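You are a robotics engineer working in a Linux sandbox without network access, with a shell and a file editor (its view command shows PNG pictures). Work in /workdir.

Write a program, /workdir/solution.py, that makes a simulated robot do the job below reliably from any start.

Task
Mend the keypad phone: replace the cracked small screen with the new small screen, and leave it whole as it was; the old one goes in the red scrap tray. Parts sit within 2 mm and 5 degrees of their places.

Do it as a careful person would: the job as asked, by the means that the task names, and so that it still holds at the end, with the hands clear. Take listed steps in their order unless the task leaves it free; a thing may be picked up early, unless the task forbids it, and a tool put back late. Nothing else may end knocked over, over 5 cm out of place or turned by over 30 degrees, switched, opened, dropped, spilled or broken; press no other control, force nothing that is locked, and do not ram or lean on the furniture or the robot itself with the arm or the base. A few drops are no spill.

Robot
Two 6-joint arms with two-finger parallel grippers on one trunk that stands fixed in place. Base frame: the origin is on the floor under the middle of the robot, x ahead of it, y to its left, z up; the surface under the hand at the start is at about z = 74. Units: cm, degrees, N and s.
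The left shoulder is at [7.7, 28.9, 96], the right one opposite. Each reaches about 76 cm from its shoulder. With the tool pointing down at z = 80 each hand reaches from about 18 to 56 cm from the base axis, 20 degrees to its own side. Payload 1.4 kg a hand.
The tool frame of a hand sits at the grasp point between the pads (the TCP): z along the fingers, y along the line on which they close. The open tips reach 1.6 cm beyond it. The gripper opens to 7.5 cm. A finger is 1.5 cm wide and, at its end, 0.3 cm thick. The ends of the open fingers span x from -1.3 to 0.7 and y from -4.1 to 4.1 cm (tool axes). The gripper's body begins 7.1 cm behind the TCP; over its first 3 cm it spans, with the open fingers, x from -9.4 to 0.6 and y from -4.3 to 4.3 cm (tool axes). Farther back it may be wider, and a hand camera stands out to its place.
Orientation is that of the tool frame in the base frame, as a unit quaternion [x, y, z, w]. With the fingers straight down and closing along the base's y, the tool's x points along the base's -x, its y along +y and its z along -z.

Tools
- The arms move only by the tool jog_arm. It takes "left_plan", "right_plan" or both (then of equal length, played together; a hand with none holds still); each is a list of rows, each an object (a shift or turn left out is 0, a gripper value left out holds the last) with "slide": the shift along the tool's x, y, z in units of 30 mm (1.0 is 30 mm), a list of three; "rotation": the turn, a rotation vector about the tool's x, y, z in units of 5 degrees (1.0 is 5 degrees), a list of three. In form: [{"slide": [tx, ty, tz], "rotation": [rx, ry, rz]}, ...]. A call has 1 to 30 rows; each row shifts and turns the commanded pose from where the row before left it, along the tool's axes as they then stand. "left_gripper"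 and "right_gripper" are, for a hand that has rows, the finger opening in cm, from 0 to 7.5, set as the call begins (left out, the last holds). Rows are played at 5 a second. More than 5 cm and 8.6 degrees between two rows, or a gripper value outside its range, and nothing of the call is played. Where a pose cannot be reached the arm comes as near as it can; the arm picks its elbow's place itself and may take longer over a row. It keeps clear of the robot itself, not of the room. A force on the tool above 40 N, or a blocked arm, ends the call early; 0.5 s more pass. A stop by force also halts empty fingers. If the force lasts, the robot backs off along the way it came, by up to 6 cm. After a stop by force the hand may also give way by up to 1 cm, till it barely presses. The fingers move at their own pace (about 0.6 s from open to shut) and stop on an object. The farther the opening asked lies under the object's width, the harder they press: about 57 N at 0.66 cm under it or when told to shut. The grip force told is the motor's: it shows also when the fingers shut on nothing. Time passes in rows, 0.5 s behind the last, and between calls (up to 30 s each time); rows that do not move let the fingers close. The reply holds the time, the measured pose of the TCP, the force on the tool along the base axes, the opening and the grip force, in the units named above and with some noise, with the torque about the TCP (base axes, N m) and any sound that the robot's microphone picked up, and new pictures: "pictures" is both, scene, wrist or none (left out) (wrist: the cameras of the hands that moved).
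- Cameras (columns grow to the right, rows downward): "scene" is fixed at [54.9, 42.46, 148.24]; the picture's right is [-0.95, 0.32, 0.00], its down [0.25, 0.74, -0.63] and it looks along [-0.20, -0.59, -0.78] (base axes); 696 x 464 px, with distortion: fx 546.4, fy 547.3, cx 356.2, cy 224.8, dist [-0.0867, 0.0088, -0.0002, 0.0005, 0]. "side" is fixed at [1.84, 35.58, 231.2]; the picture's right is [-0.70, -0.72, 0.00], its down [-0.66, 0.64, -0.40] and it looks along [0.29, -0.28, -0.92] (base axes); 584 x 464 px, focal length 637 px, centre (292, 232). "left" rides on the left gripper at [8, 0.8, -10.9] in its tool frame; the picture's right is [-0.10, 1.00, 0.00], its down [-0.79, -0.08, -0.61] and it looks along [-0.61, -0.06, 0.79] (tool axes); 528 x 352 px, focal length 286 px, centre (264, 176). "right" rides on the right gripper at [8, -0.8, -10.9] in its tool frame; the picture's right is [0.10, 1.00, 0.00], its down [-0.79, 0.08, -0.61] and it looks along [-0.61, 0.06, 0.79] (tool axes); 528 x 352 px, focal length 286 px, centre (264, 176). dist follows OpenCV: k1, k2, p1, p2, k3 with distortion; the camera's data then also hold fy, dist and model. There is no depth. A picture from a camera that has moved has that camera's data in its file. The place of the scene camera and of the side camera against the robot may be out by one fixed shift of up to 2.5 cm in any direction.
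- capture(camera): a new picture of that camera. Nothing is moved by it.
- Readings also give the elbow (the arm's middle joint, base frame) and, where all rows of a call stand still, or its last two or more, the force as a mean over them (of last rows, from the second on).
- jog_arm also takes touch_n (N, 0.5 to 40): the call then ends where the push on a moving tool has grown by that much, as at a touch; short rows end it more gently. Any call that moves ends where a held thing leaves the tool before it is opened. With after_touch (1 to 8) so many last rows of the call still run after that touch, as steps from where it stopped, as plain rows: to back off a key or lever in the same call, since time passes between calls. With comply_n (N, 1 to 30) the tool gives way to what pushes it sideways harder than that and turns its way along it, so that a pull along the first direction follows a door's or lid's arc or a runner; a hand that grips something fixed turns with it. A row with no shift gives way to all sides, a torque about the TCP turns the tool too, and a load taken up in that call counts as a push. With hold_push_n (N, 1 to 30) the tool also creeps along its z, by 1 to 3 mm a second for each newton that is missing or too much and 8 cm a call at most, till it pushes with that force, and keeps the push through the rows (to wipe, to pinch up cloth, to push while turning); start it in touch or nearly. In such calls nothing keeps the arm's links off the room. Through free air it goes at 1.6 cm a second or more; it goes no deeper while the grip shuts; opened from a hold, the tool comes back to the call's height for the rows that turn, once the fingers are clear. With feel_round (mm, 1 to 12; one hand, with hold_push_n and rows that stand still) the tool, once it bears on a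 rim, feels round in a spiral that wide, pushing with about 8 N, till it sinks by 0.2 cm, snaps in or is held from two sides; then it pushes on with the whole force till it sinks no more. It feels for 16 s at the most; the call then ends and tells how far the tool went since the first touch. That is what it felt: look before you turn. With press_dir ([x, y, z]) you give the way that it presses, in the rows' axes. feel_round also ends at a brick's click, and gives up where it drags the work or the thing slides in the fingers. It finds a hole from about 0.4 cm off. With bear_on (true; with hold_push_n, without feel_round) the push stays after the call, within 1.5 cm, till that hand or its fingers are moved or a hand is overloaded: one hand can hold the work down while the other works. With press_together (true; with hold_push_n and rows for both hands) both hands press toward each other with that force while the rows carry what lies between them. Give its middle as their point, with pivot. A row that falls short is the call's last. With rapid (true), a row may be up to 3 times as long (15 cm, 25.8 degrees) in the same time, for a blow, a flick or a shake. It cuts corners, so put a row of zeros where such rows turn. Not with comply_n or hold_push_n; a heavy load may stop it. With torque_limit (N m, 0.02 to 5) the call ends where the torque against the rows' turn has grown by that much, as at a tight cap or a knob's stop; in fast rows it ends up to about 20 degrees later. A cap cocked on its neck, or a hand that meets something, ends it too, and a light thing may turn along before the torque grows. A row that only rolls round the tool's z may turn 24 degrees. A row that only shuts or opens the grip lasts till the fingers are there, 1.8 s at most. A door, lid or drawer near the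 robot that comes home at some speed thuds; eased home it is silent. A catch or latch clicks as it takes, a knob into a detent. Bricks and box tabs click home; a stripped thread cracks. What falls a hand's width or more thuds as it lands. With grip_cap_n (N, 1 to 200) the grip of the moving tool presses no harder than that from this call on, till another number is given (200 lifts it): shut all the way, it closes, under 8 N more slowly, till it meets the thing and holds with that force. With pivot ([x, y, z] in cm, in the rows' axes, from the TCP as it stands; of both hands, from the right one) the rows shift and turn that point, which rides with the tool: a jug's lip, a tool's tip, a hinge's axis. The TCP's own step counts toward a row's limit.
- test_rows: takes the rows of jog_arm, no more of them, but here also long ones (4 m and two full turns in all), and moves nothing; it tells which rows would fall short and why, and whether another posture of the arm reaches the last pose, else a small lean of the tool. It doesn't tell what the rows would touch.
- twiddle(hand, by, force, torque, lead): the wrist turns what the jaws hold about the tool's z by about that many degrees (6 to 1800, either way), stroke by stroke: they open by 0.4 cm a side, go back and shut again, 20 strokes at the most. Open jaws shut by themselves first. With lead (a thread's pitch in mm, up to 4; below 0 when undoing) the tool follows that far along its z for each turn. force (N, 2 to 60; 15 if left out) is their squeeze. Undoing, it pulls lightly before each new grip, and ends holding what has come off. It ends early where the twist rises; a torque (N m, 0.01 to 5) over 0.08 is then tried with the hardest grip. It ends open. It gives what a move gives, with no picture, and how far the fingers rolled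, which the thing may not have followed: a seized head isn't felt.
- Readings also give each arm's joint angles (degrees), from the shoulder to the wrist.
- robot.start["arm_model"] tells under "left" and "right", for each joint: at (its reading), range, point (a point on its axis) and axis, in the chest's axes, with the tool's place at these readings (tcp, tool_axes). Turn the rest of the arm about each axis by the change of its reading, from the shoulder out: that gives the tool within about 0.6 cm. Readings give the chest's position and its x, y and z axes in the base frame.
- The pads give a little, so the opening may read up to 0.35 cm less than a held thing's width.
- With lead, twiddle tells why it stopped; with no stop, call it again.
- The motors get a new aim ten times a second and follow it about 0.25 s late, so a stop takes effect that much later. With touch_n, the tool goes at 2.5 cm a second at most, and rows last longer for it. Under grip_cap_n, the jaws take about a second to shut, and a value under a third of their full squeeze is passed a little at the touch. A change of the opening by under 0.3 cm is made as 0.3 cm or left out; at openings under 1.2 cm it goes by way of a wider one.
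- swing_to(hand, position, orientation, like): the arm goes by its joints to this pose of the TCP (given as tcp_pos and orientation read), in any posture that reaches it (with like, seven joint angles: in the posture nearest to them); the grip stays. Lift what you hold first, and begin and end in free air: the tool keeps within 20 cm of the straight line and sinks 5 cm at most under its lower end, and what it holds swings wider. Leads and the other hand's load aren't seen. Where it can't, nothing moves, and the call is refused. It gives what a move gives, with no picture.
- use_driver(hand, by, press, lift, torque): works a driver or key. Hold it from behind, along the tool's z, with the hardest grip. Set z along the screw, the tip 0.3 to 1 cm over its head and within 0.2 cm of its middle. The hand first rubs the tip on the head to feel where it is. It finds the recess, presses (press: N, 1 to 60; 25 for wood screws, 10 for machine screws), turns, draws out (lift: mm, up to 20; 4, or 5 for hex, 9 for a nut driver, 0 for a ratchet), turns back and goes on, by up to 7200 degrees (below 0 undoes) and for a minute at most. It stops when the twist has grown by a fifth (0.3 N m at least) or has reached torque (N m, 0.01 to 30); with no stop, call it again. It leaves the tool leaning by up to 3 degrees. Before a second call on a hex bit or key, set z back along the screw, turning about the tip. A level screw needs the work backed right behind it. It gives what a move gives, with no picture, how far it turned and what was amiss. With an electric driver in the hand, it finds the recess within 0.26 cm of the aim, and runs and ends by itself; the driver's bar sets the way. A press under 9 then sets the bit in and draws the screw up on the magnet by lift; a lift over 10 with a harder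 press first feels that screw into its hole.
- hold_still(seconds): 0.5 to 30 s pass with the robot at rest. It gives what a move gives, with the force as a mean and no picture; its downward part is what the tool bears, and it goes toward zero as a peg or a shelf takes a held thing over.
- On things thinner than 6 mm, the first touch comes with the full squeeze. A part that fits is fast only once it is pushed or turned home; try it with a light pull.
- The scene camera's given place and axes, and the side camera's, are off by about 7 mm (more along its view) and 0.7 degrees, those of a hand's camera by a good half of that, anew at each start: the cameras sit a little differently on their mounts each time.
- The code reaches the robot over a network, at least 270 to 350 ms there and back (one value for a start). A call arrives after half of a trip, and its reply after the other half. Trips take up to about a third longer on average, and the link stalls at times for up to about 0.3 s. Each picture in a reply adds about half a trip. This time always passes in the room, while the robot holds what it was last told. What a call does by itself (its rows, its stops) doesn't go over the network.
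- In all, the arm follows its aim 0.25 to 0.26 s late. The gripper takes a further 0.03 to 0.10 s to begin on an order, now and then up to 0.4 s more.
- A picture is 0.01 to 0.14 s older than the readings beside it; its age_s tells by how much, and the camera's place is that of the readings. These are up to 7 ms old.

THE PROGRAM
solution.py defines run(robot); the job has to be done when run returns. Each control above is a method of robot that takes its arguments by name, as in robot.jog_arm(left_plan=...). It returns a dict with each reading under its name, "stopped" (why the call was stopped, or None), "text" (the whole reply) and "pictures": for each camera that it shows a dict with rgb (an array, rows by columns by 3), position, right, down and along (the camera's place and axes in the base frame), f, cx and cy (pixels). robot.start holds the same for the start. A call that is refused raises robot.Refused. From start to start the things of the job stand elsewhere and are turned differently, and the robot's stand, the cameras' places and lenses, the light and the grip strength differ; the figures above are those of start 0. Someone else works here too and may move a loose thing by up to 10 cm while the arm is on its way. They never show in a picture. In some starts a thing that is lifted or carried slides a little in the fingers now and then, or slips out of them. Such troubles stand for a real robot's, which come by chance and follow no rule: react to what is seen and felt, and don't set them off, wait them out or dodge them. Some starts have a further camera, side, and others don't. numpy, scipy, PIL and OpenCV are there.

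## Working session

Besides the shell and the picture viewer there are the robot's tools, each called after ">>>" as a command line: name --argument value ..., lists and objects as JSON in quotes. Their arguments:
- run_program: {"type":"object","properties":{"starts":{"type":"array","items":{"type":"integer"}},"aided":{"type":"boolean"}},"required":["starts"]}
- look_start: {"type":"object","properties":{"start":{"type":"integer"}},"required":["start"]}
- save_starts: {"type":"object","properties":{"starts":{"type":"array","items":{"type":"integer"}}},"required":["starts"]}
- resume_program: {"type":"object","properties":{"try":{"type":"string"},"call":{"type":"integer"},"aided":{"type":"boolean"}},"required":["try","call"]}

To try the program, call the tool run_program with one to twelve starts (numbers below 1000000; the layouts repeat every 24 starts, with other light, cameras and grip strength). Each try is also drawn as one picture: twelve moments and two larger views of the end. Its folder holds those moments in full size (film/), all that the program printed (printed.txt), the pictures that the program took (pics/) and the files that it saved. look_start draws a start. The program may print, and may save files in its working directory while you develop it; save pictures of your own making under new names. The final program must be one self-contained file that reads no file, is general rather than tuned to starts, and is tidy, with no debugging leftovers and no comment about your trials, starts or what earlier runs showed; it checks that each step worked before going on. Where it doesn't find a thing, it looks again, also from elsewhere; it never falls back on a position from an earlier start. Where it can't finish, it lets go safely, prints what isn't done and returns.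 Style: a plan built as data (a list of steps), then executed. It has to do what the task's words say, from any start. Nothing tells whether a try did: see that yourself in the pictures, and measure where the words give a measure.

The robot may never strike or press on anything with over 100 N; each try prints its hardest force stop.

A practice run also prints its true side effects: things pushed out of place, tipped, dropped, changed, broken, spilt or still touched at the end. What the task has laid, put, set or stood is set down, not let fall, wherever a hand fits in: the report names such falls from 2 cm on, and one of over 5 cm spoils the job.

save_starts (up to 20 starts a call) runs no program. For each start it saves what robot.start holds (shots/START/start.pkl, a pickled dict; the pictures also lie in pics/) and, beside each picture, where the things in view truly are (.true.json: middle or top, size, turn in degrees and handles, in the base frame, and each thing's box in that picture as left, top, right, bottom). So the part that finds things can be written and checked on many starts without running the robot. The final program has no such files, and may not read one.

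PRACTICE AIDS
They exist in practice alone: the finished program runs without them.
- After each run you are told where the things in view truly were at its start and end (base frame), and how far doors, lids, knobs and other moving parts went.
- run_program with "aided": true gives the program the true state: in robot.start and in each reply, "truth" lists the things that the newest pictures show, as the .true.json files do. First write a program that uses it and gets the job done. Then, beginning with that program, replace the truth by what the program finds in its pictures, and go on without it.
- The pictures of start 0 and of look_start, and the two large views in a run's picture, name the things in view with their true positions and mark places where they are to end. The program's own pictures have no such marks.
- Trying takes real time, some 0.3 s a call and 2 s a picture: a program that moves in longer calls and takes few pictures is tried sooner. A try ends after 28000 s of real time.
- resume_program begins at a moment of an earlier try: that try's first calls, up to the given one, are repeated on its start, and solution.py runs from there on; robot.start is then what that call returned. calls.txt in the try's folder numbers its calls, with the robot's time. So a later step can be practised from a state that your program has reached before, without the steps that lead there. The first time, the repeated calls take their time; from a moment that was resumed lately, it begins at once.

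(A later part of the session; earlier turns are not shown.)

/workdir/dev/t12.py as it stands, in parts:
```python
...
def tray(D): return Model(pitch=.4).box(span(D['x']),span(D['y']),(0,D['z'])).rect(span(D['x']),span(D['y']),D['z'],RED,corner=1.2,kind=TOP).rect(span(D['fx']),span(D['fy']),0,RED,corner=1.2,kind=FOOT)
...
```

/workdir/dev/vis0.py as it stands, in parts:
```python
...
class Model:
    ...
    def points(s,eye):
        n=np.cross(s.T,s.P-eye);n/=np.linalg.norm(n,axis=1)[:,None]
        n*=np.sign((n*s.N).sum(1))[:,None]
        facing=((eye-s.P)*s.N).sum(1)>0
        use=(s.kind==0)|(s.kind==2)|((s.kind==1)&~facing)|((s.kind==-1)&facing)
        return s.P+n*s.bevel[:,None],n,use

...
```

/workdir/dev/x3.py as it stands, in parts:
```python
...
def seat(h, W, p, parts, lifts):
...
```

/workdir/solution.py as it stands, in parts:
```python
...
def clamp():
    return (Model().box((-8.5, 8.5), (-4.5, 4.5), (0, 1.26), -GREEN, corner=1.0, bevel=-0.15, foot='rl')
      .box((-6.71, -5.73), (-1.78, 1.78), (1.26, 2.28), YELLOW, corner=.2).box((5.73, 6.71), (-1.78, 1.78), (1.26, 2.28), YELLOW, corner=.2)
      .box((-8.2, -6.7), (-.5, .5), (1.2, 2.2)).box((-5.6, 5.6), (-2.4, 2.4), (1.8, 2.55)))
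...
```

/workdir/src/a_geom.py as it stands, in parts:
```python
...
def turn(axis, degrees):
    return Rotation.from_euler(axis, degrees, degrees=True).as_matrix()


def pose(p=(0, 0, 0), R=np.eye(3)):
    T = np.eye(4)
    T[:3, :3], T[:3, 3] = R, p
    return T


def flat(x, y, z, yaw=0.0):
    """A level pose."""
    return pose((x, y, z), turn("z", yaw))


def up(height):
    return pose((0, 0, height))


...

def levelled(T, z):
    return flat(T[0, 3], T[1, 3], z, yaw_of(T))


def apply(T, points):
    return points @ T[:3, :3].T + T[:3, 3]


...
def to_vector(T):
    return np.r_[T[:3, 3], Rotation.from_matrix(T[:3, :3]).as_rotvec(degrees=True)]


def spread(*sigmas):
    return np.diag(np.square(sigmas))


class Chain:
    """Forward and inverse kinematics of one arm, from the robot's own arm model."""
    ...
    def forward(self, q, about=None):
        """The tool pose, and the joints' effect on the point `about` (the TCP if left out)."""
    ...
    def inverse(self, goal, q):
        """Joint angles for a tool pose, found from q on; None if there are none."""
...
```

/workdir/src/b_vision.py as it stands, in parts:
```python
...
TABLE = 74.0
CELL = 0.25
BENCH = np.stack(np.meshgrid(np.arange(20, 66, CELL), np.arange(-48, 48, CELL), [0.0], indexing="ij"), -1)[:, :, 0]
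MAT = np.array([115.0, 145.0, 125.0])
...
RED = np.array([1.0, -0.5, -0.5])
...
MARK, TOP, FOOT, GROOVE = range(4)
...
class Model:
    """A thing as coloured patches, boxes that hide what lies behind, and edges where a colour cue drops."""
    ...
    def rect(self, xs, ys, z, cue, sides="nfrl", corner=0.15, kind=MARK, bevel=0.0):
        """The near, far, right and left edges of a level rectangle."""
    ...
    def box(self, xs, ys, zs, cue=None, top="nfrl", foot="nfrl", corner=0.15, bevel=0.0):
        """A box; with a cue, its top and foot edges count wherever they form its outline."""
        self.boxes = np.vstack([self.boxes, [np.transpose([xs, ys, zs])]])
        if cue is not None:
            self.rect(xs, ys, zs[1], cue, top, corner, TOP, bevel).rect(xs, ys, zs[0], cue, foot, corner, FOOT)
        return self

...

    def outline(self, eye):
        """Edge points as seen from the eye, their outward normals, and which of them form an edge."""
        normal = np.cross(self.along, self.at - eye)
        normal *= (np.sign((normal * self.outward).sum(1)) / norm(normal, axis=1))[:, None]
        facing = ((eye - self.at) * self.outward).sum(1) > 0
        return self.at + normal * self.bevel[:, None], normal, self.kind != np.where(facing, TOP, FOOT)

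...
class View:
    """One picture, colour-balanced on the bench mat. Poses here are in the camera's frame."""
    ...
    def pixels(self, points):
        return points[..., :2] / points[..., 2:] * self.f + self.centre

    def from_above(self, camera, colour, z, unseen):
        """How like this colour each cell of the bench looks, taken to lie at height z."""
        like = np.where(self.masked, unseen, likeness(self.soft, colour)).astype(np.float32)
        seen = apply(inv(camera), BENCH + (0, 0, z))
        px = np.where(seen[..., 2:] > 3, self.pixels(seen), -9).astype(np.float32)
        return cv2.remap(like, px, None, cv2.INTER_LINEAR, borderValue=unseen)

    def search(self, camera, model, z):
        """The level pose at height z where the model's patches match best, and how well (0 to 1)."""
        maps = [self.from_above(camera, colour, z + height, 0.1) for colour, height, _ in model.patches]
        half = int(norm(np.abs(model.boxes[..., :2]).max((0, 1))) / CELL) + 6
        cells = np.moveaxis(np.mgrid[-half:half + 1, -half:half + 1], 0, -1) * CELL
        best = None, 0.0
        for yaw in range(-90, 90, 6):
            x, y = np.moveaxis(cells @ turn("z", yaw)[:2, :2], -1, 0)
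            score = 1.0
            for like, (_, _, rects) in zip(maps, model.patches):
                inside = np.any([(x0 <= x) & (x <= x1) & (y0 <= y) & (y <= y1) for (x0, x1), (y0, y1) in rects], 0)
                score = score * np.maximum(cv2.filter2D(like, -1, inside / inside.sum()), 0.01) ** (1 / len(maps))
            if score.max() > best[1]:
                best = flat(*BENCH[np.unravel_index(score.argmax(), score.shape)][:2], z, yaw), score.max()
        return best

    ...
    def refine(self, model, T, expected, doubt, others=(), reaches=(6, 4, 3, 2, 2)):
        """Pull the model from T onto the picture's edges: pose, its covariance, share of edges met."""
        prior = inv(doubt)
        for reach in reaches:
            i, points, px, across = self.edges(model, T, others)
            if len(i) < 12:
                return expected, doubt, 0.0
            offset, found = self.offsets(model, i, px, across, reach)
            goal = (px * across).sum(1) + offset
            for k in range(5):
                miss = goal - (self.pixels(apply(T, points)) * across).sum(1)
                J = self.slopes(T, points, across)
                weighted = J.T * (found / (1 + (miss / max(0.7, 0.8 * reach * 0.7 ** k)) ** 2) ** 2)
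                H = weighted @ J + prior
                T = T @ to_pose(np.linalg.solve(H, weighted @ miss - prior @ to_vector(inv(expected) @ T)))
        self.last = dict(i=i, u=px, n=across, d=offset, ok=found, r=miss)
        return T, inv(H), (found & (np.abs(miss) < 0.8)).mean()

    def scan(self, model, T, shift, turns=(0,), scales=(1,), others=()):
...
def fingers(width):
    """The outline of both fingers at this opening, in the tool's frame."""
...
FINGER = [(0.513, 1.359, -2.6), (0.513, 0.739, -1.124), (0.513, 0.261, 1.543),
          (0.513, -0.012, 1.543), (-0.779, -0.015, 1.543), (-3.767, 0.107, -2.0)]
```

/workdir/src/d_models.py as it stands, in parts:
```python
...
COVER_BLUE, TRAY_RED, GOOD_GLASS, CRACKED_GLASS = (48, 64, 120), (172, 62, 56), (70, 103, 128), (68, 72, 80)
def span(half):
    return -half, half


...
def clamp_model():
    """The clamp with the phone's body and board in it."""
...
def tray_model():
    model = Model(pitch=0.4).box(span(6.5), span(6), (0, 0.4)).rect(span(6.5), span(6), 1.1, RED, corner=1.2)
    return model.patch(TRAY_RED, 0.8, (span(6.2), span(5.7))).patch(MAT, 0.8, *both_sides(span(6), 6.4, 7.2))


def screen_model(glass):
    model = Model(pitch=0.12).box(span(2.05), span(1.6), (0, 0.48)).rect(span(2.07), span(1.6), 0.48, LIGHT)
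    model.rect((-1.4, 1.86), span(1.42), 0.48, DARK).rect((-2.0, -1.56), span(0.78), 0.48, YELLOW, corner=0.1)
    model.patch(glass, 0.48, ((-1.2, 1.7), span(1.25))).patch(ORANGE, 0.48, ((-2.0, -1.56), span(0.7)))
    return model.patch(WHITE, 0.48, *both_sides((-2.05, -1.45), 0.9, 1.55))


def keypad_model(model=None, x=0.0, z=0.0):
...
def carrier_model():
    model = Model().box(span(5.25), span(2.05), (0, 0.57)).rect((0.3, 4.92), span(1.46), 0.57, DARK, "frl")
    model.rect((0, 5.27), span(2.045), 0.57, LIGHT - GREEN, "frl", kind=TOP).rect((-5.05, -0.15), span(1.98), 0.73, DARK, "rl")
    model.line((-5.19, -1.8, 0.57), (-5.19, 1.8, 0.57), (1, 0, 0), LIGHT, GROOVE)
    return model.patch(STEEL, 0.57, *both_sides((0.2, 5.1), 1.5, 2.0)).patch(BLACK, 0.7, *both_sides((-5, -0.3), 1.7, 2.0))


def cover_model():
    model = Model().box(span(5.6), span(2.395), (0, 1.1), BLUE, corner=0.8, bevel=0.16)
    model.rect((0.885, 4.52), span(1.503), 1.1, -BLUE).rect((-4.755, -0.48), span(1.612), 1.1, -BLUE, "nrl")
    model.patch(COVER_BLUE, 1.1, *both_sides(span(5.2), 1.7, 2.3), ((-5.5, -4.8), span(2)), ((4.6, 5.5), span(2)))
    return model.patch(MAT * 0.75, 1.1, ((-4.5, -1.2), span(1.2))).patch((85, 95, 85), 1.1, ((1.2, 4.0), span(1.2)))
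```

```bash
cd /workdir && python - <<'EOF'
s=open('src/d_models.py').read()
s=s.replace('''    model = Model(pitch=0.4).box(span(6.5), span(6), (0, 0.4)).rect(span(6.5), span(6), 1.1, RED, corner=1.2)
''','''    model = Model(pitch=0.4).box(span(6.5), span(6), (0, 1.1), RED, foot="", corner=1.2)
    model.rect(span(6.35), span(5.84), 0, RED, corner=1.2, kind=FOOT)
''')
open('src/d_models.py','w').write(s)
s=open('src/b_vision.py').read()
s=s.replace('''        self.last = dict(i=i, u=px, n=across, d=offset, ok=found, r=miss)
        return T, inv(H), (found & (np.abs(miss) < 0.8)).mean()
''','''        met, lengthwise = found & (np.abs(miss) < 0.8), np.abs(model.along[i, 0]) > 0.5
        return T, inv(H), min(met[group].mean() for group in (lengthwise, ~lengthwise) if group.sum() >= 6)
''')
s=s.replace('''    def search(self, camera, model, z):
        """The level pose at height z where the model's patches match best, and how well (0 to 1)."""
        maps = [self.from_above(camera, colour, z + height, 0.1) for colour, height, _ in model.patches]
''','''    def search(self, camera, model, z, allowed=True):
        """The level pose at height z where the model's patches match best, and how well (0 to 1)."""
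        maps = [self.from_above(camera, colour, z + height, 0.1) * allowed for colour, height, _ in model.patches]
''')
s=s.replace('''        half = int(norm(np.abs(model.boxes[..., :2]).max((0, 1))) / CELL) + 6
''','''        half = int(norm(model.extent()) / CELL) + 6
''')
s=s.replace('''    def outline(self, eye):''','''    def extent(self):
        """Half the length and half the width."""
        return np.abs(self.boxes[..., :2]).max((0, 1))

    def outline(self, eye):''')
open('src/b_vision.py','w').write(s)
EOF
cat > src/c_hand.py <<'EOF'
# ---------------------------------------------------------------- one arm with its camera

PITCH = 20.0
# The "tip" frame lies between the fingertips' lowest corners. It is level, with x ahead, when the
# tool leans outward by PITCH, which is what lets the arms reach the phone with a bent elbow.
TIP = pose((FINGER[3][0], 0, FINGER[3][2]), (turn("y", -PITCH) @ np.diag([-1.0, 1.0, -1.0])).T)
OPEN = 7.5
STILL = {"slide": [0, 0, 0]}


class Trouble(Exception):
    """An action did not have the result that it should have had."""


class Hand:
    """Moves a hand by true poses. Its readings are corrected by a Kalman filter over six joint
    errors and a shift of the base, which learns from the things that the hand's camera sees."""

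    def __init__(self, robot, side):
        self.robot, self.side, self.chain = robot, side, Chain(robot.start, side)
        self.sign = 1 if side == "left" else -1
        self.q = self.chain.home
        self.errors, self.doubt = np.zeros(9), spread(2, 2, 3, 3, 1.2, 1.2, 2.5, 2.5, 0.3)
        self.note(robot.start)
        self.command = self.read
        self.calibrate(View(robot.start["pictures"][side]))

    def calibrate(self, view):
        """Find where the camera truly sits, from the fingers in its picture."""
        model, stated = fingers(self.width), inv(view.stated) @ self.read
        T = stated.copy()
        T[:3, 3] = view.scan(model, stated, 22, scales=(0.94, 0.97, 1, 1.03, 1.06))[:3, 3]
        T, _, share = view.refine(model, T, stated, spread(0.5, 0.5, 0.5, 0.15, 0.15, 0.15), reaches=(10, 8, 6, 4, 3, 2, 2))
        self.mount = inv(T)
        return share

    def note(self, reply):
        side = self.side
        self.reply, self.width = reply, reply[side + "_width"]
        self.read = pose(reply[side + "_tcp_pos"], Rotation.from_quat(reply[side + "_orientation"]).as_matrix())
        q = self.chain.inverse(self.read, self.q)
        if q is not None:
            travel = np.abs(q - self.q)
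            slack = np.minimum(travel, [0.12, 0.04, 0.04, 0.04, 0.06, 0.06]) + 0.01 * travel + 0.01
            self.doubt, self.q = self.doubt + spread(*slack, 0, 0, 0), q

    def tool(self):
        return pose(self.errors[6:]) @ self.chain.forward(self.q + self.errors[:6])[0]

    def tip(self):
        return self.tool() @ TIP

    def camera(self):
        return self.tool() @ self.mount

    def joints_for(self, tip):
        """The joint readings at which the tip has this pose; None if the arm cannot take it with ease."""
        q = self.chain.inverse(pose(-self.errors[6:]) @ tip @ inv(TIP), self.q + self.errors[:6])
        if q is not None:
            q = q - self.errors[:6]
            if 30 < q[2] < 165 and (q > self.chain.limits[:, 0] + 2).all() and (q < self.chain.limits[:, 1] - 2).all():
                return q
        return None

    def ease(self, *tips):
        """The least elbow bend over these poses; 0 if one is out of reach."""
        return min(0 if q is None else q[2] for q in map(self.joints_for, tips))

    def bearing(self, place):
        x, y = place[:2, 3] - self.errors[6:8] - self.chain.points[0, :2]
        return np.degrees(np.arctan2(y, x))

    def viewpoint(self, place, height):
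        """A pose from which this place shows above the fingers in the picture; None if there is none."""
        above = flat(*place[:3, 3], np.clip(self.bearing(place), -50, 50)) @ up(height)
        return next((T for back in (0, 3, 6, 9, -3, -6) if self.ease(T := above @ flat(3.9 - 0.81 * height - back, 0, 0)) > 40), None)

    def rows_to(self, tip, step):
        q = self.joints_for(tip)
        if q is None:
            raise Trouble(f"the {self.side} hand cannot reach there")
        goal = self.chain.forward(q)[0]
        shift, swing = goal[:3, 3] - self.command[:3, 3], to_vector(inv(self.command) @ goal)[3:]
        count = int(np.ceil(max(norm(shift) / step, norm(swing) / 6, 1e-6)))
        rows = []
        for k in range(count):
            axes = self.command[:3, :3] @ Rotation.from_rotvec(swing * k / count, degrees=True).as_matrix()
            rows.append({"slide": list(axes.T @ shift / count / 3), "rotation": list(swing / count / 5)})
        self.command = goal
        return rows

    def play(self, rows, grip=None, **options):
        if grip is not None:
            options[self.side + "_gripper"] = float(grip)
        for first in range(0, len(rows), 30):
            self.note(self.robot.jog_arm(**{self.side + "_plan": rows[first:first + 30]}, **options))
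            if self.reply["stopped"] or "out of reach" in self.reply["text"] or "hold_push_n" in options:
                self.command = self.read
                break

    def go(self, *tips, step=2.0, **options):
        """Move the tip through these poses, by at most `step` a row."""
        command = self.command
        try:
            rows = [row for tip in tips for row in self.rows_to(tip, step)]
        except Trouble:
            self.command = command
            raise
        self.play(rows, **options)
        if self.reply["stopped"] and "touch_n" not in options:
            raise Trouble(f"the {self.side} hand was stopped: {self.reply['stopped']}")

    def travel(self, tip, height, **options):
        """Go to a pose with the tip no lower than `height` while it moves across."""
        here = self.tip()
        self.go(*(up(max(height - T[2, 3], 0)) @ T for T in (here, tip)), tip, **options)

    def grip(self, width, **options):
        self.play([STILL] * (7 if width == 0 else 3), grip=width, **options)

    def look(self):
        view = View(self.robot.capture(camera=self.side)["pictures"][self.side])
        for side in (-1, 1):
            corners = (np.array(FINGER + [(-3.0, 0.1, -7.0), (0.5, 4.5, -7.0), (0.5, 3.2, -5.2)]) + [0, self.width / 2, 0]) * [1, side, 1]
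            cv2.fillPoly(view.masked, [view.pixels(apply(inv(self.mount), corners)).round().astype(np.int32)], 1)
        view.masked[int(view.pixels(apply(inv(self.mount), np.array([0.5, 0, -5.5])))[1]):] = 1
        view.masked = cv2.dilate(view.masked, np.ones((7, 7), np.uint8))
        return view

    def sight(self, view, model, place, doubt, others=(), scan=None):
        """Fit a thing that is believed to lie at `place`. Returns its new place and the share of
        its edges that were met; a good fit also corrects the readings."""
        J = np.c_[self.chain.forward(self.q + self.errors[:6], place[:3, 3] - self.errors[6:])[1], np.eye(6, 3)]
        effect = -np.vstack([place[:3, :3].T @ J[:3], place[:3, :3].T @ J[3:]])
        total = effect @ self.doubt @ effect.T + doubt
        expected = inv(self.camera()) @ place
        T = view.scan(model, expected, *scan, others=others) if scan else expected
        T, left, share = view.refine(model, T, expected, total, others)
        if share > GOOD_FIT:
            gain = self.doubt @ effect.T @ inv(total)
            self.errors = self.errors + gain @ to_vector(inv(expected) @ T)
            self.doubt = self.doubt - gain @ (total - left) @ gain.T
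        return self.camera() @ T, share


EOF
cat > src/e_job.py <<'EOF'


# ---------------------------------------------------------------- the job

GOOD_FIT = 0.6
JUST_SEEN = spread(0.03, 0.03, 0.01, 0.03, 0.03, 0.1)
LEFT_THERE = spread(1, 1, 0.03, 0.05, 0.05, 3)
ANYWHERE = spread(2, 2, 1, 8, 8, 8)
SMALL_SCAN = 8, (0,), (1,)
WIDE_SCAN = 36, (-8, -4, 0, 4, 8), (0.88, 0.94, 1, 1.06, 1.12)
FREE_HEIGHT = TABLE + 7


class Thing:
    """Something on the bench; `levels` are the heights over the bench at which it is sought."""

    def __init__(self, name, model, levels=(0,)):
        self.name, self.model, self.levels = name, model, levels
        self.place = None

    def covers(self, points, margin=0.0):
        return (np.abs(apply(inv(self.place), points)[..., :2]) < self.model.extent() + margin).all(-1)


class Part(Thing):
    """A part of the phone. `seat` is its pose in the clamp and `grip` that of the fingertips on it.
    From `entry` over the seat it begins to slide in, and `clearance` over it it is free to move across."""

    def __init__(self, name, model, seat, grip, width, entry, clearance, seated=True):
        super().__init__(name, model, levels=(0, 1.2, 2.5, 3.5))
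        self.seat, self.grip, self.width, self.entry, self.clearance = seat, grip, width, entry, clearance
        self.seated, self.holder, self.held = seated, None, None


class Job:
    def __init__(self, robot):
        self.hands = [Hand(robot, side) for side in ("left", "right")]
        self.worker, self.active, self.bare = None, list(self.hands), None
        self.clamp, self.tray = Thing("phone", clamp_model()), Thing("scrap tray", tray_model())
        screen = dict(seat=flat(2.6, 0, 2.5), grip=flat(-0.4, 0, 0.24), width=3.2, entry=0.15, clearance=1.0)
        self.parts = {
            "old": Part("cracked screen", screen_model(CRACKED_GLASS), **screen),
            "new": Part("new screen", screen_model(GOOD_GLASS), **screen, seated=False),
            "carrier": Part("carrier", keypad_model(carrier_model(), -2.6, 0.6), up(2.5), flat(-0.8, 0, 0.36), 4.1, 0.25, 1.3),
            "cover": Part("cover", cover_model(), up(2.45), flat(-0.4, 0, 0.4), 4.8, 0.4, 1.8),
        }

    # ---- seeing

    def update_places(self):
        for part in self.parts.values():
            if part.holder:
                part.place = part.holder.tip() @ part.held
            elif part.seated:
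                part.place = self.clamp.place @ part.seat

    def see(self, hand, view, thing, doubt, scan=SMALL_SCAN):
        """Fit a thing in the picture near its known place; tells whether it is there."""
        self.update_places()
        others = [(part.model, inv(hand.camera()) @ part.place) for part in self.parts.values()
                  if part is not thing and part.place is not None and (part.holder or part.seated and thing is self.clamp)]
        place, share = hand.sight(view, thing.model, thing.place, doubt, others, scan)
        if share > GOOD_FIT:
            thing.place = place
        return share > GOOD_FIT

    def see_held(self, hand, part):
        """Take a picture and measure how the part sits in the fingers, where it may have slid."""
        view = hand.look()
        expected = inv(hand.mount) @ TIP @ part.held
        T, _, share = view.refine(part.model, expected, expected, spread(0.06, 0.04, 0.06, 0.2, 0.6, 0.2), reaches=(4, 3, 2, 2))
        if share < 0.75:
            T, _, share = max((T, None, share), *(view.refine(part.model, view.scan(part.model, expected @ pose(R=turn("y", pitch)), 24), expected,
                                                           spread(0.5, 0.1, 0.5, 3, 8, 3)) for pitch in (0, -6, 6, -14, 14)), key=lambda fit: fit[2])
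        if share < GOOD_FIT or abs(hand.width - part.width) > 0.35:
            raise Trouble(f"the {part.name} is not in the fingers as it should be")
        part.held = inv(TIP) @ hand.mount @ T
        return view

    def spot_in(self, hand, view, thing):
        """Search the whole picture for a thing by its colours; returns a rough place or None."""
        twins = [self.parts["old"], self.parts["new"]]
        twin = twins[thing is twins[0]] if thing in twins else None
        allowed = True if twin is None or twin.place is None else ~twin.covers(BENCH + (0, 0, twin.place[2, 3]), 1.0)
        place, score = max((view.search(hand.camera(), thing.model, TABLE + level, allowed) for level in thing.levels), key=lambda hit: hit[1])
        return place if score > 0.3 else None

    def identify(self, hand, view, thing, rough):
        """Confirm a thing at a rough place by its edges, and measure how it lies."""
        before, thing.place = thing.place, rough
        if isinstance(thing, Part):
            found = self.see(hand, view, thing, ANYWHERE, WIDE_SCAN)
            if found and tilt_of(thing.place) < 4:
                thing.place = levelled(thing.place, thing.place[2, 3])
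                found = self.see(hand, view, thing, LEFT_THERE + spread(0, 0, 0.5, 0, 0, 0))
        else:
            found = self.see(hand, view, thing, 4 * LEFT_THERE, WIDE_SCAN)
        if not found:
            thing.place = before
        return found

    def find(self, thing, first):
        """Look for a thing: near where it was, then all over the bench, and with either hand."""
        for hand in sorted(self.hands, key=lambda hand: hand is not first):
            stations = [] if thing.place is None else [(levelled(thing.place, TABLE), height) for height in (10, 18)]
            stations += [(flat(x, hand.sign * y, TABLE), 19) for x, y in ((50, 12), (50, 30), (36, 4), (36, 22))]
            for target, height in stations:
                rough = self.look_at(hand, target, height, lambda view: self.spot_in(hand, view, thing))
                if rough is not None:
                    closer = self.look_at(hand, rough, 3 + 1.1 * thing.model.extent()[0], lambda view: (view, self.spot_in(hand, view, thing)))
                    if closer and closer[1] is not None and self.identify(hand, closer[0], thing, closer[1]):
                        return
        raise Trouble(f"the {thing.name} is not to be seen")

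    def look_at(self, hand, target, height, examine):
        viewpoint = hand.viewpoint(target, max(height, FREE_HEIGHT - target[2, 3]))
        if viewpoint is None:
            return None
        self.take_turn(hand)
        hand.travel(viewpoint, FREE_HEIGHT, grip=OPEN, step=3)
        return examine(hand.look())

    def free_spot(self, part, hands, near):
        """The place on the bare mat, closest to `near`, at which these hands can work on the part."""
        bare = self.bare.copy()
        for thing in self.clamp, self.tray, *self.parts.values():
            if thing is not part and thing.place is not None:
                bare &= ~thing.covers(BENCH + (0, 0, TABLE), 0.5)
        size = 2 * ((part.model.extent() + (1.0, 2.0)) / CELL).astype(int) + 1
        spots = BENCH[cv2.blur(np.float32(bare), tuple(size[::-1]), borderType=cv2.BORDER_CONSTANT) > 0.99][::7]
        for x, y, _ in spots[np.argsort(norm(spots[:, :2] - near, axis=1))][:200]:
            spot = flat(x, y, TABLE)
            if all(hand.ease(spot @ part.grip) > 50 for hand in hands):
                return spot
        raise Trouble(f"there is no free place for the {part.name}")

    def map_bench(self, hand, near):
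        """Note where the mat is bare around this point."""
        self.bare = self.look_at(hand, flat(*near, TABLE), 17, lambda view: view.from_above(hand.camera(), MAT, TABLE, 0) > 0.25)

    # ---- handling

    def take_turn(self, hand):
        """Move the other hand out of the way."""
        for other in self.active:
            if other is not hand:
                other.travel(flat(28, other.sign * 28, TABLE + 20), FREE_HEIGHT, step=3)
        self.active = [hand]

    def pick(self, hand, part):
        self.take_turn(hand)
        opening, sag = part.width + 1.2, np.zeros(3)
        self.update_places()
        hand.travel(up(3.5) @ part.place @ part.grip, FREE_HEIGHT, grip=opening, step=3)
        self.see_part(hand, part, LEFT_THERE, WIDE_SCAN)
        for lift in 1.2, 0, 0, 0, 0:
            goal = up(lift) @ part.place @ part.grip
            hand.go(pose(sag) @ goal, step=0.5)
            sag += 0.7 * (goal - hand.tip())[:3, 3] * (lift > 0, lift > 0, 1)
            self.see_part(hand, part, JUST_SEEN, SMALL_SCAN)
            miss = to_vector(inv(part.place @ part.grip) @ hand.tip())
            if abs(miss[0]) < 0.4 and abs(miss[1]) < 0.25 and abs(miss[2]) < 0.09:
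                break
        hand.grip(0, grip_cap_n=30)
        part.holder, part.held = hand, inv(hand.tip()) @ part.place
        lift, part.seated = part.clearance if part.seated else 1.5, False
        hand.go(pose(sag) @ up(lift) @ part.place @ part.grip, step=0.4)
        self.see_held(hand, part)

    def see_part(self, hand, part, doubt, scan):
        """Measure a part that is about to be taken; a seated one is measured together with the phone."""
        view = hand.look()
        if part.seated:
            if not self.see(hand, view, self.clamp, doubt, scan):
                raise Lost(self.clamp)
            doubt, scan = spread(0.05, 0.05, 0.03, 0.2, 0.2, 0.5), SMALL_SCAN
        if not self.see(hand, view, part, doubt, scan):
            raise Lost(part)

    def carry(self, hand, part, goal):
        """Take the held part across, just high enough to clear the phone, to a pose."""
        grip = inv(part.held)
        hand.travel(goal @ grip, TABLE + part.seat[2, 3] + part.clearance + (goal @ grip - goal)[2, 3])
        return self.see_held(hand, part)

    def let_go(self, hand, part, gap=1.2):
        part.place, part.holder = hand.tip() @ part.held, None
        hand.grip(part.width + gap)
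        hand.go(up(1.0) @ hand.tip(), up(3.5) @ hand.tip(), step=0.8)

    def set_down(self, hand, part, spot):
        self.carry(hand, part, up(1.5) @ spot)
        hand.go(up(-0.9) @ spot @ inv(part.held), step=0.2, touch_n=4)
        self.see_held(hand, part)
        self.let_go(hand, part)
        part.place = levelled(part.place, spot[2, 3])
        if not self.see(hand, hand.look(), part, LEFT_THERE + spread(0, 0, 0.1, 0, 0, 0), WIDE_SCAN):
            raise Lost(part)

    def fetch(self, hand, part):
        """Get a part into this hand; if only the other one reaches it, it is handed over on the bench."""
        self.update_places()
        if hand.ease(part.place @ part.grip) < 40:
            helper = self.hands[hand is self.hands[0]]
            self.map_bench(helper, (36, 0))
            spot = self.free_spot(part, self.hands, (36, 0))
            self.pick(helper, part)
            self.set_down(helper, part, spot)
        self.pick(hand, part)

    def insert(self, hand, part):
        """Line the held part up over its seat, press it in, and feel round if it catches on a rim."""
        view = self.carry(hand, part, up(part.clearance) @ self.clamp.place @ part.seat)
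        if not self.see(hand, view, self.clamp, LEFT_THERE, WIDE_SCAN):
            raise Lost(self.clamp)
        sag = np.zeros(3)

        def move(*offsets, step):
            goals = [self.clamp.place @ part.seat @ offset @ inv(part.held) for offset in offsets]
            hand.go(*(pose(sag) @ goal for goal in goals), step=step)
            short = (goals[-1] - hand.tip())[:3, 3]
            if not self.see(hand, self.see_held(hand, part), self.clamp, JUST_SEEN):
                raise Lost(self.clamp)
            return to_vector(inv(self.clamp.place @ part.seat) @ hand.tip() @ part.held), short

        for _ in range(3):
            sag += 0.7 * move(up(part.clearance), step=0.4)[1]
            for _ in range(7):
                miss, short = move(up(part.entry + 0.2), step=0.3)
                if norm(miss[:2]) < 0.06 and abs(miss[5]) < 0.6:
                    break
                sag += 0.6 * short
            spiral = [flat(0, 0, -0.35, 45 * k) @ flat(0.1 + 0.012 * k, 0, 0, -45 * k) for k in range(24)]
            for offsets, step in ([up(-0.45)], 0.12), (spiral + [up(-0.45)], 0.5):
                miss, _ = move(*offsets, step=step)
                if miss[2] < part.entry * 0.5:
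                    move(up(-0.1), step=0.2)
                    return
        raise Trouble(f"the {part.name} does not go into its seat")

    # ---- the steps of the plan

    def survey(self):
        self.find(self.clamp, self.hands[0])
        for hand in self.hands[::-1]:
            self.find(self.clamp, hand)
        self.find(self.tray, self.hands[1])
        self.find(self.parts["new"], self.hands[0])
        farthest = self.clamp.place @ self.parts["new"].seat @ self.parts["new"].grip
        self.worker = max(self.hands, key=lambda hand: hand.ease(farthest))

    def put_aside(self, name):
        part, near = self.parts[name], (33, self.worker.sign * 12)
        self.map_bench(self.worker, near)
        spot = self.free_spot(part, [self.worker], near)
        self.fetch(self.worker, part)
        self.set_down(self.worker, part, spot)

    def scrap(self, name):
        part = self.parts[name]
        hand = max(self.hands, key=lambda hand: hand.ease(flat(*self.tray.place[:3, 3], hand.bearing(self.tray.place))))
        self.fetch(hand, part)
        yaw = np.clip(hand.bearing(self.tray.place), -45, 45)
        view = self.carry(hand, part, flat(*self.tray.place[:2, 3], TABLE + 3.5, yaw))
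        if not self.see(hand, view, self.tray, LEFT_THERE, WIDE_SCAN):
            raise Lost(self.tray)
        self.set_down(hand, part, flat(*self.tray.place[:2, 3], TABLE + 0.4, yaw))

    def fit(self, name):
        part, hand = self.parts[name], self.worker
        self.fetch(hand, part)
        self.insert(hand, part)
        self.let_go(hand, part, gap=0.5)
        part.seated = True
        self.check_seat(hand, part)

    def check_seat(self, hand, part):
        view = hand.look()
        if not self.see(hand, view, self.clamp, JUST_SEEN):
            raise Lost(self.clamp)
        if not self.see(hand, view, part, spread(0.2, 0.2, 0.2, 2, 2, 2)):
            raise Lost(part)
        return to_vector(inv(self.clamp.place @ part.seat) @ part.place)

    def snap_shut(self, name):
        part, hand = self.parts[name], self.worker
        bridge = self.clamp.place @ part.seat @ flat(0.15, 0, 1.1)
        hand.go(up(1.5) @ bridge, grip=0)
        hand.grip(0)
        self.check_seat(hand, part)
        bridge = self.clamp.place @ part.seat @ flat(0.15, 0, 1.1)
        hand.go(up(0.1) @ bridge, step=0.3)
        for push in 10, 15, 20, 25, 30:
            hand.play([STILL] * 5, hold_push_n=push, press_dir=list(hand.tool()[:3, :3].T @ (0, 0, -1.0)))
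            hand.look()
            if "click" in hand.reply["text"]:
                break
        hand.go(up(3) @ bridge, step=0.6)
        hand.grip(OPEN)
        self.check_seat(hand, part)


class Lost(Trouble):
    def __init__(self, thing):
        super().__init__(f"the {thing.name} is not where it was")
        self.thing = thing


PLAN = [
    ("find the phone, the scrap tray and the new screen", Job.survey),
    ("take the cover off", Job.put_aside, "cover"),
    ("take the carrier off with the keypad on it", Job.put_aside, "carrier"),
    ("put the cracked screen in the scrap tray", Job.scrap, "old"),
    ("fit the new screen", Job.fit, "new"),
    ("put the carrier back", Job.fit, "carrier"),
    ("put the cover back", Job.fit, "cover"),
    ("press the cover home", Job.snap_shut, "cover"),
]


def run(robot):
    job = Job(robot)
    for title, step, *arguments in PLAN:
        step(job, *arguments)
    job.take_turn(None)
EOF
cat >> src/a_geom.py <<'EOF'
EOF
python - <<'EOF'
s=open('/workdir/src/a_geom.py').read()
s=s.replace('''def levelled(''','''def tilt_of(T):
    return np.degrees(np.arccos(min(T[2, 2], 1.0)))


def levelled(''')
open('/workdir/src/a_geom.py','w').write(s)
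s=open('/workdir/src/e_job.py').read()
s=s.replace("            elif part.seated:\n","            elif part.seated and self.clamp.place is not None:\n")
open('/workdir/src/e_job.py','w').write(s)
EOF
cat > dev/spy.py <<'EOF'

import pickle, sys, traceback, zlib
np.set_printoptions(precision=2, suppress=True, linewidth=200)
LOG, OUT, JOB = [], [], []
def say(*a): OUT.append('#%d ' % len(LOG) + ' '.join(str(x) for x in a))
class Spy:
    def __init__(s, robot): s.r = robot; s.start = robot.start; s.Refused = robot.Refused
    def __getattr__(s, name):
        def f(**kw):
            r = getattr(s.r, name)(**kw)
            LOG.append(dict(call=name, kw=kw, r=r, tag='', st={h.side: dict(errors=h.errors.copy(), mount=h.mount.copy(), command=h.command.copy(), q=h.q.copy(), width=h.width) for h in JOB[0].hands}, fits=[]))
            extra = [t for t in r['text'].split('\n') if not t.startswith(('left_', 'right_', 'chest', 'clock', 'stops so')) and 'joints allow' not in t]
            if extra and name != 'capture': say('   TEXT', [e[:150] for e in extra])
            return r
        return f
def true_of(name):
    key = {'cover': 'blue phone cover', 'carrier': 'steel carrier', 'new screen': 'new small', 'cracked screen': 'cracked', 'keypad': 'keypad', 'phone': 'phone clamp', 'scrap tray': 'red scrap'}[name]
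    for t in LOG[-1]['r'].get('truth', []):
        if 'centre' in t and (t['name'] == key or key != 'keypad' and t['name'].startswith(key)): return 'true %s %s %s' % (t['centre'], t['yaw'] + 90, t['tilt'])
    return ''
def wrap(cls, name, before=None, after=None):
    f = getattr(cls, name)
    def g(s, *a, **k):
        if before: before(s, *a, **k)
        r = f(s, *a, **k)
        if after: after(s, r, *a, **k)
        return r
    setattr(cls, name, g)
def nm(a): return [getattr(x, 'name', getattr(x, 'side', x if isinstance(x, str) else '')) for x in a]
for n in ('pick', 'set_down', 'insert', 'find', 'recover', 'snap_shut', 'fit', 'scrap', 'put_aside'):
    if hasattr(Job, n): wrap(Job, n, before=lambda s, *a, n=n, **k: say('==', n, *nm(a), *[x for x in a if isinstance(x, Exception)]))
SH = [0]
def _ref(v, r, model, T, *a, **k):
    SH[0] = r[2]
    if LOG: LOG[-1]['fits'].append((model.rows, model.boxes, r[0], r[2]))
wrap(View, 'refine', after=_ref)
def _see(j, ok, h, v, t, *a, **k):
    rel = inv(j.clamp.place)
    txt = 'tip %s' % to_vector(inv(t.place @ t.grip) @ h.tip()) if isinstance(t, Part) else ''
    if isinstance(t, Part) and t.seated: txt += ' seat %s' % to_vector(inv(j.clamp.place @ t.seat) @ t.place)
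    elif t is not j.clamp or a[0] is not JUST_SEEN: txt += ' at %s' % to_vector(t.place)
    for p in j.parts.values():
        if p.holder and t is j.clamp: txt += ' %s %s F %s' % (p.name, to_vector(inv(j.clamp.place @ p.seat) @ h.tip() @ p.held), h.reply[h.side + '_force'])
    say('see', t.name, '%.2f' % SH[0], txt, true_of(t.name) if t is not j.clamp else '')
wrap(Job, 'see', after=_see)
wrap(Job, 'see_held', after=lambda j, r, h, p: say('held', p.name, '%.2f' % SH[0], to_vector(p.held @ p.grip), 'w', h.width, true_of(p.name)))
wrap(Job, 'spot_in', after=lambda j, r, h, v, t: say('spot', h.side, t.name, None if r is None else to_vector(r)[[0, 1, 2, 5]]))
wrap(Job, 'free_spot', after=lambda j, r, *a: say('free', r[:2, 3]))
wrap(Job, '__init__', before=lambda j, r: JOB.append(j))
wrap(Hand, 'calibrate', after=lambda h, r, v: say('calibrate', h.side, '%.2f' % r))
plain_run = run
def run(robot):
    try:
        plain_run(Spy(robot))
    except Exception:
        say(traceback.format_exc()); print('CRASH', traceback.format_exc()[-200:])
    finally:
        open('trace.txt', 'w').write('\n'.join(OUT) + '\n')
        pickle.dump(LOG, open('log.pkl', 'wb'))
EOF
cat > mk.sh <<'EOF'
#!/bin/sh
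cd /workdir
cat src/a_geom.py src/b_vision.py src/c_hand.py src/d_models.py src/e_job.py > final.py
cat final.py "$@" > solution.py
python -m py_compile solution.py
EOF
chmod +x mk.sh; ./mk.sh dev/spy.py
```

```text
(no output)
```

>>> run_program --starts '[0,23]' --aided true

```text
start 0: the program ran to its end; ended at 82 s after 42 calls; force stops 0; side effects: none; picture: runs/010_start0/film.png
truly, at the start (base frame, cm): new small screen middle [45.9, 14.4, 75.3], turned -119.0 degrees; steel carrier middle [51.0, -6.0, 76.9], turned -90.0 degrees; keypad middle [48.4, -6.0, 77.4], turned -90.0 degrees; keypad phone body middle [51.0, -6.0, 76.3], turned -90.0 degrees; blue phone cover middle [51.0, -6.0, 77.0], turned -90.0 degrees; cracked small screen middle [53.6, -6.0, 76.8], turned -90.0 degrees; red scrap tray top [51.7, -27.1, 74.4], turned -114.0 degrees; blue parts tray middle [45.9, 14.4, 74.5], turned -119.0 degrees; red scrap tray middle [51.7, -27.1, 74.5], turned -114.0 degrees; phone clamp middle [51.0, -6.0, 75.2], turned -90.0 degrees
truly, at the end (base frame, cm): new small screen middle [45.9, 14.4, 75.3], turned -119.0 degrees; steel carrier middle [51.0, -6.0, 76.9], turned -90.0 degrees; keypad middle [48.4, -6.0, 77.4], turned -90.0 degrees; keypad phone body middle [51.0, -6.0, 76.3], turned -90.0 degrees; blue phone cover middle [51.0, -6.0, 77.0], turned -90.0 degrees; cracked small screen middle [53.6, -6.0, 76.8], turned -90.0 degrees; red scrap tray top [51.7, -27.1, 74.4], turned -114.0 degrees; phone clamp middle [51.0, -6.0, 75.2], turned -90.0 degrees; red scrap tray middle [51.7, -27.1, 74.5], turned -114.0 degrees; blue parts tray middle [45.9, 14.4, 74.5], turned -119.0 degrees; keypad phone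 leaflet middle [75.8, -4.4, 87.3], turned -93.0 degrees
CRASH part, LEFT_THERE, WIDE_SCAN)
    ~~~~~~~~~~~~~^^^^^^^^^^^^^^^^^^^^^^^^^^^^^^^^^^^
  File "solution.py", line 709, in see_part
    raise Lost(self.clamp)
<run_path>.Lost: the phone is not where it was

start 23: the program ran to its end; ended at 56 s after 29 calls; force stops 0; side effects: none; picture: runs/010_start23/film.png
truly, at the start (base frame, cm): new small screen middle [48.8, 19.7, 75.3], turned -64.0 degrees; steel carrier middle [51.0, 4.0, 76.9], turned -90.0 degrees; keypad middle [48.4, 4.0, 77.4], turned -90.0 degrees; keypad phone body middle [51.0, 4.0, 76.3], turned -90.0 degrees; blue phone cover middle [51.0, 4.0, 77.0], turned -90.0 degrees; cracked small screen middle [53.6, 4.0, 76.8], turned -90.0 degrees; red scrap tray top [48.9, -16.8, 74.4], turned -118.0 degrees; red scrap tray middle [48.9, -16.8, 74.5], turned -118.0 degrees; blue parts tray middle [48.8, 19.7, 74.5], turned -64.0 degrees; phone clamp middle [51.0, 4.0, 75.2], turned -90.0 degrees
truly, at the end (base frame, cm): new small screen middle [48.8, 19.7, 75.3], turned -64.0 degrees; steel carrier middle [51.0, 4.0, 76.9], turned -90.0 degrees; keypad middle [48.4, 4.0, 77.4], turned -90.0 degrees; keypad phone body middle [51.0, 4.0, 76.3], turned -90.0 degrees; blue phone cover middle [51.0, 4.0, 77.0], turned -90.0 degrees; cracked small screen middle [53.6, 4.0, 76.8], turned -90.0 degrees; red scrap tray top [48.9, -16.8, 74.4], turned -118.0 degrees; phone clamp middle [51.0, 4.0, 75.2], turned -90.0 degrees; blue parts tray middle [48.8, 19.7, 74.5], turned -64.0 degrees; red scrap tray middle [48.9, -16.8, 74.5], turned -118.0 degrees; keypad phone leaflet middle [78.7, 0.9, 87.3], turned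 -88.0 degrees
CRASH part, LEFT_THERE, WIDE_SCAN)
    ~~~~~~~~~~~~~^^^^^^^^^^^^^^^^^^^^^^^^^^^^^^^^^^^
  File "solution.py", line 709, in see_part
    raise Lost(self.clamp)
<run_path>.Lost: the phone is not where it was
```

```bash
cd /workdir && ls && ls runs && cat runs/010_start0/trace.txt | cut -c1-260 | head -120
```

```text
__pycache__
dev
final.py
lay.py
mk.sh
pics
runs
shots
solution.py
src
start0
003_start0
004_start0
005_start1
006_start0
007_start0
008_start0
009_start1
009_start11
009_start12
009_start15
009_start17
009_start19
009_start20
009_start22
009_start23
009_start3
009_start6
009_start9
010_start0
010_start23
#0 calibrate left 0.92
#0 calibrate right 0.96
#0 == find phone left
#3 spot left phone [51.5 -5.  74.   0. ]
#5 spot left phone [51.75 -6.   74.    0.  ]
#5 see phone 0.92  at [51.53 -6.13 74.01  0.01  0.    0.85] 
#5 == find phone right
#8 spot right phone [52.25 -4.5  74.    0.  ]
#10 spot right phone [52.25 -4.5  74.    0.  ]
#10 see phone 0.58  at [52.25 -4.5  74.    0.    0.    0.  ] 
#12 spot right phone [53.   -4.75 74.    0.  ]
#14 spot right phone [52.25 -4.5  74.    0.  ]
#14 see phone 0.58  at [52.25 -4.5  74.    0.    0.    0.  ] 
#16 spot right phone [53.25 -5.   74.    0.  ]
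#18 spot right phone [52.25 -4.5  74.    0.  ]
#18 see phone 0.58  at [52.25 -4.5  74.    0.    0.    0.  ] 
#20 spot right phone [53. -6. 74.  6.]
#22 spot right phone [52.25 -4.5  74.    0.  ]
#22 see phone 0.60  at [51.67 -4.86 74.04 -0.01 -0.01 -0.4 ] 
#22 == find phone left
#25 spot left phone [51.75 -6.25 74.    0.  ]
#27 spot left phone [51.75 -6.25 74.    0.  ]
#27 see phone 0.93  at [51.87 -6.35 74.   -0.01  0.01  0.83] 
#27 == find scrap tray right
#30 spot right scrap tray [ 52.75 -26.5   74.   -24.  ]
#32 spot right scrap tray [ 52.5 -26.5  74.  -24. ]
#32 see scrap tray 1.00  at [ 52.08 -26.44  74.    -0.    -0.01 -24.92] true [51.7, -27.1, 74.5] -24.0 0
#32 == find new screen left
#35 spot left new screen [ 47.25  14.5   74.   -24.  ]
#37 spot left new screen [ 46.5  14.5  75.2 -30. ]
#37 see new screen 1.00 tip [-0.89  0.2   5.51 -0.19 -0.24  7.12] at [ 46.51  14.54  75.22   0.11   0.31 -28.27] true [45.9, 14.4, 75.3] -29.0 0
#37 see new screen 1.00 tip [-0.89  0.19  5.52 -0.14 -0.18  7.13] at [ 46.54  14.53  75.27   0.     0.   -28.26] true [45.9, 14.4, 75.3] -29.0 0
#40 free [ 33.  -11.5]
#40 == pick right cover
#42 see phone 0.53  at [51.87 -6.35 74.   -0.01  0.01  0.83] 
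#42 Traceback (most recent call last):
  File "solution.py", line 913, in run
    plain_run(Spy(robot))
    ~~~~~~~~~^^^^^^^^^^^^
  File "solution.py", line 858, in run
    step(job, *arguments)
    ~~~~^^^^^^^^^^^^^^^^^
  File "solution.py", line 790, in put_aside
    self.fetch(self.worker, part)
    ~~~~~~~~~~^^^^^^^^^^^^^^^^^^^
  File "solution.py", line 743, in fetch
    self.pick(hand, part)
    ~~~~~~~~~^^^^^^^^^^^^
  File "solution.py", line 884, in g
    r = f(s, *a, **k)
  File "solution.py", line 689, in pick
    self.see_part(hand, part, LEFT_THERE, WIDE_SCAN)
    ~~~~~~~~~~~~~^^^^^^^^^^^^^^^^^^^^^^^^^^^^^^^^^^^
  File "solution.py", line 709, in see_part
    raise Lost(self.clamp)
<run_path>.Lost: the phone is not where it was
```

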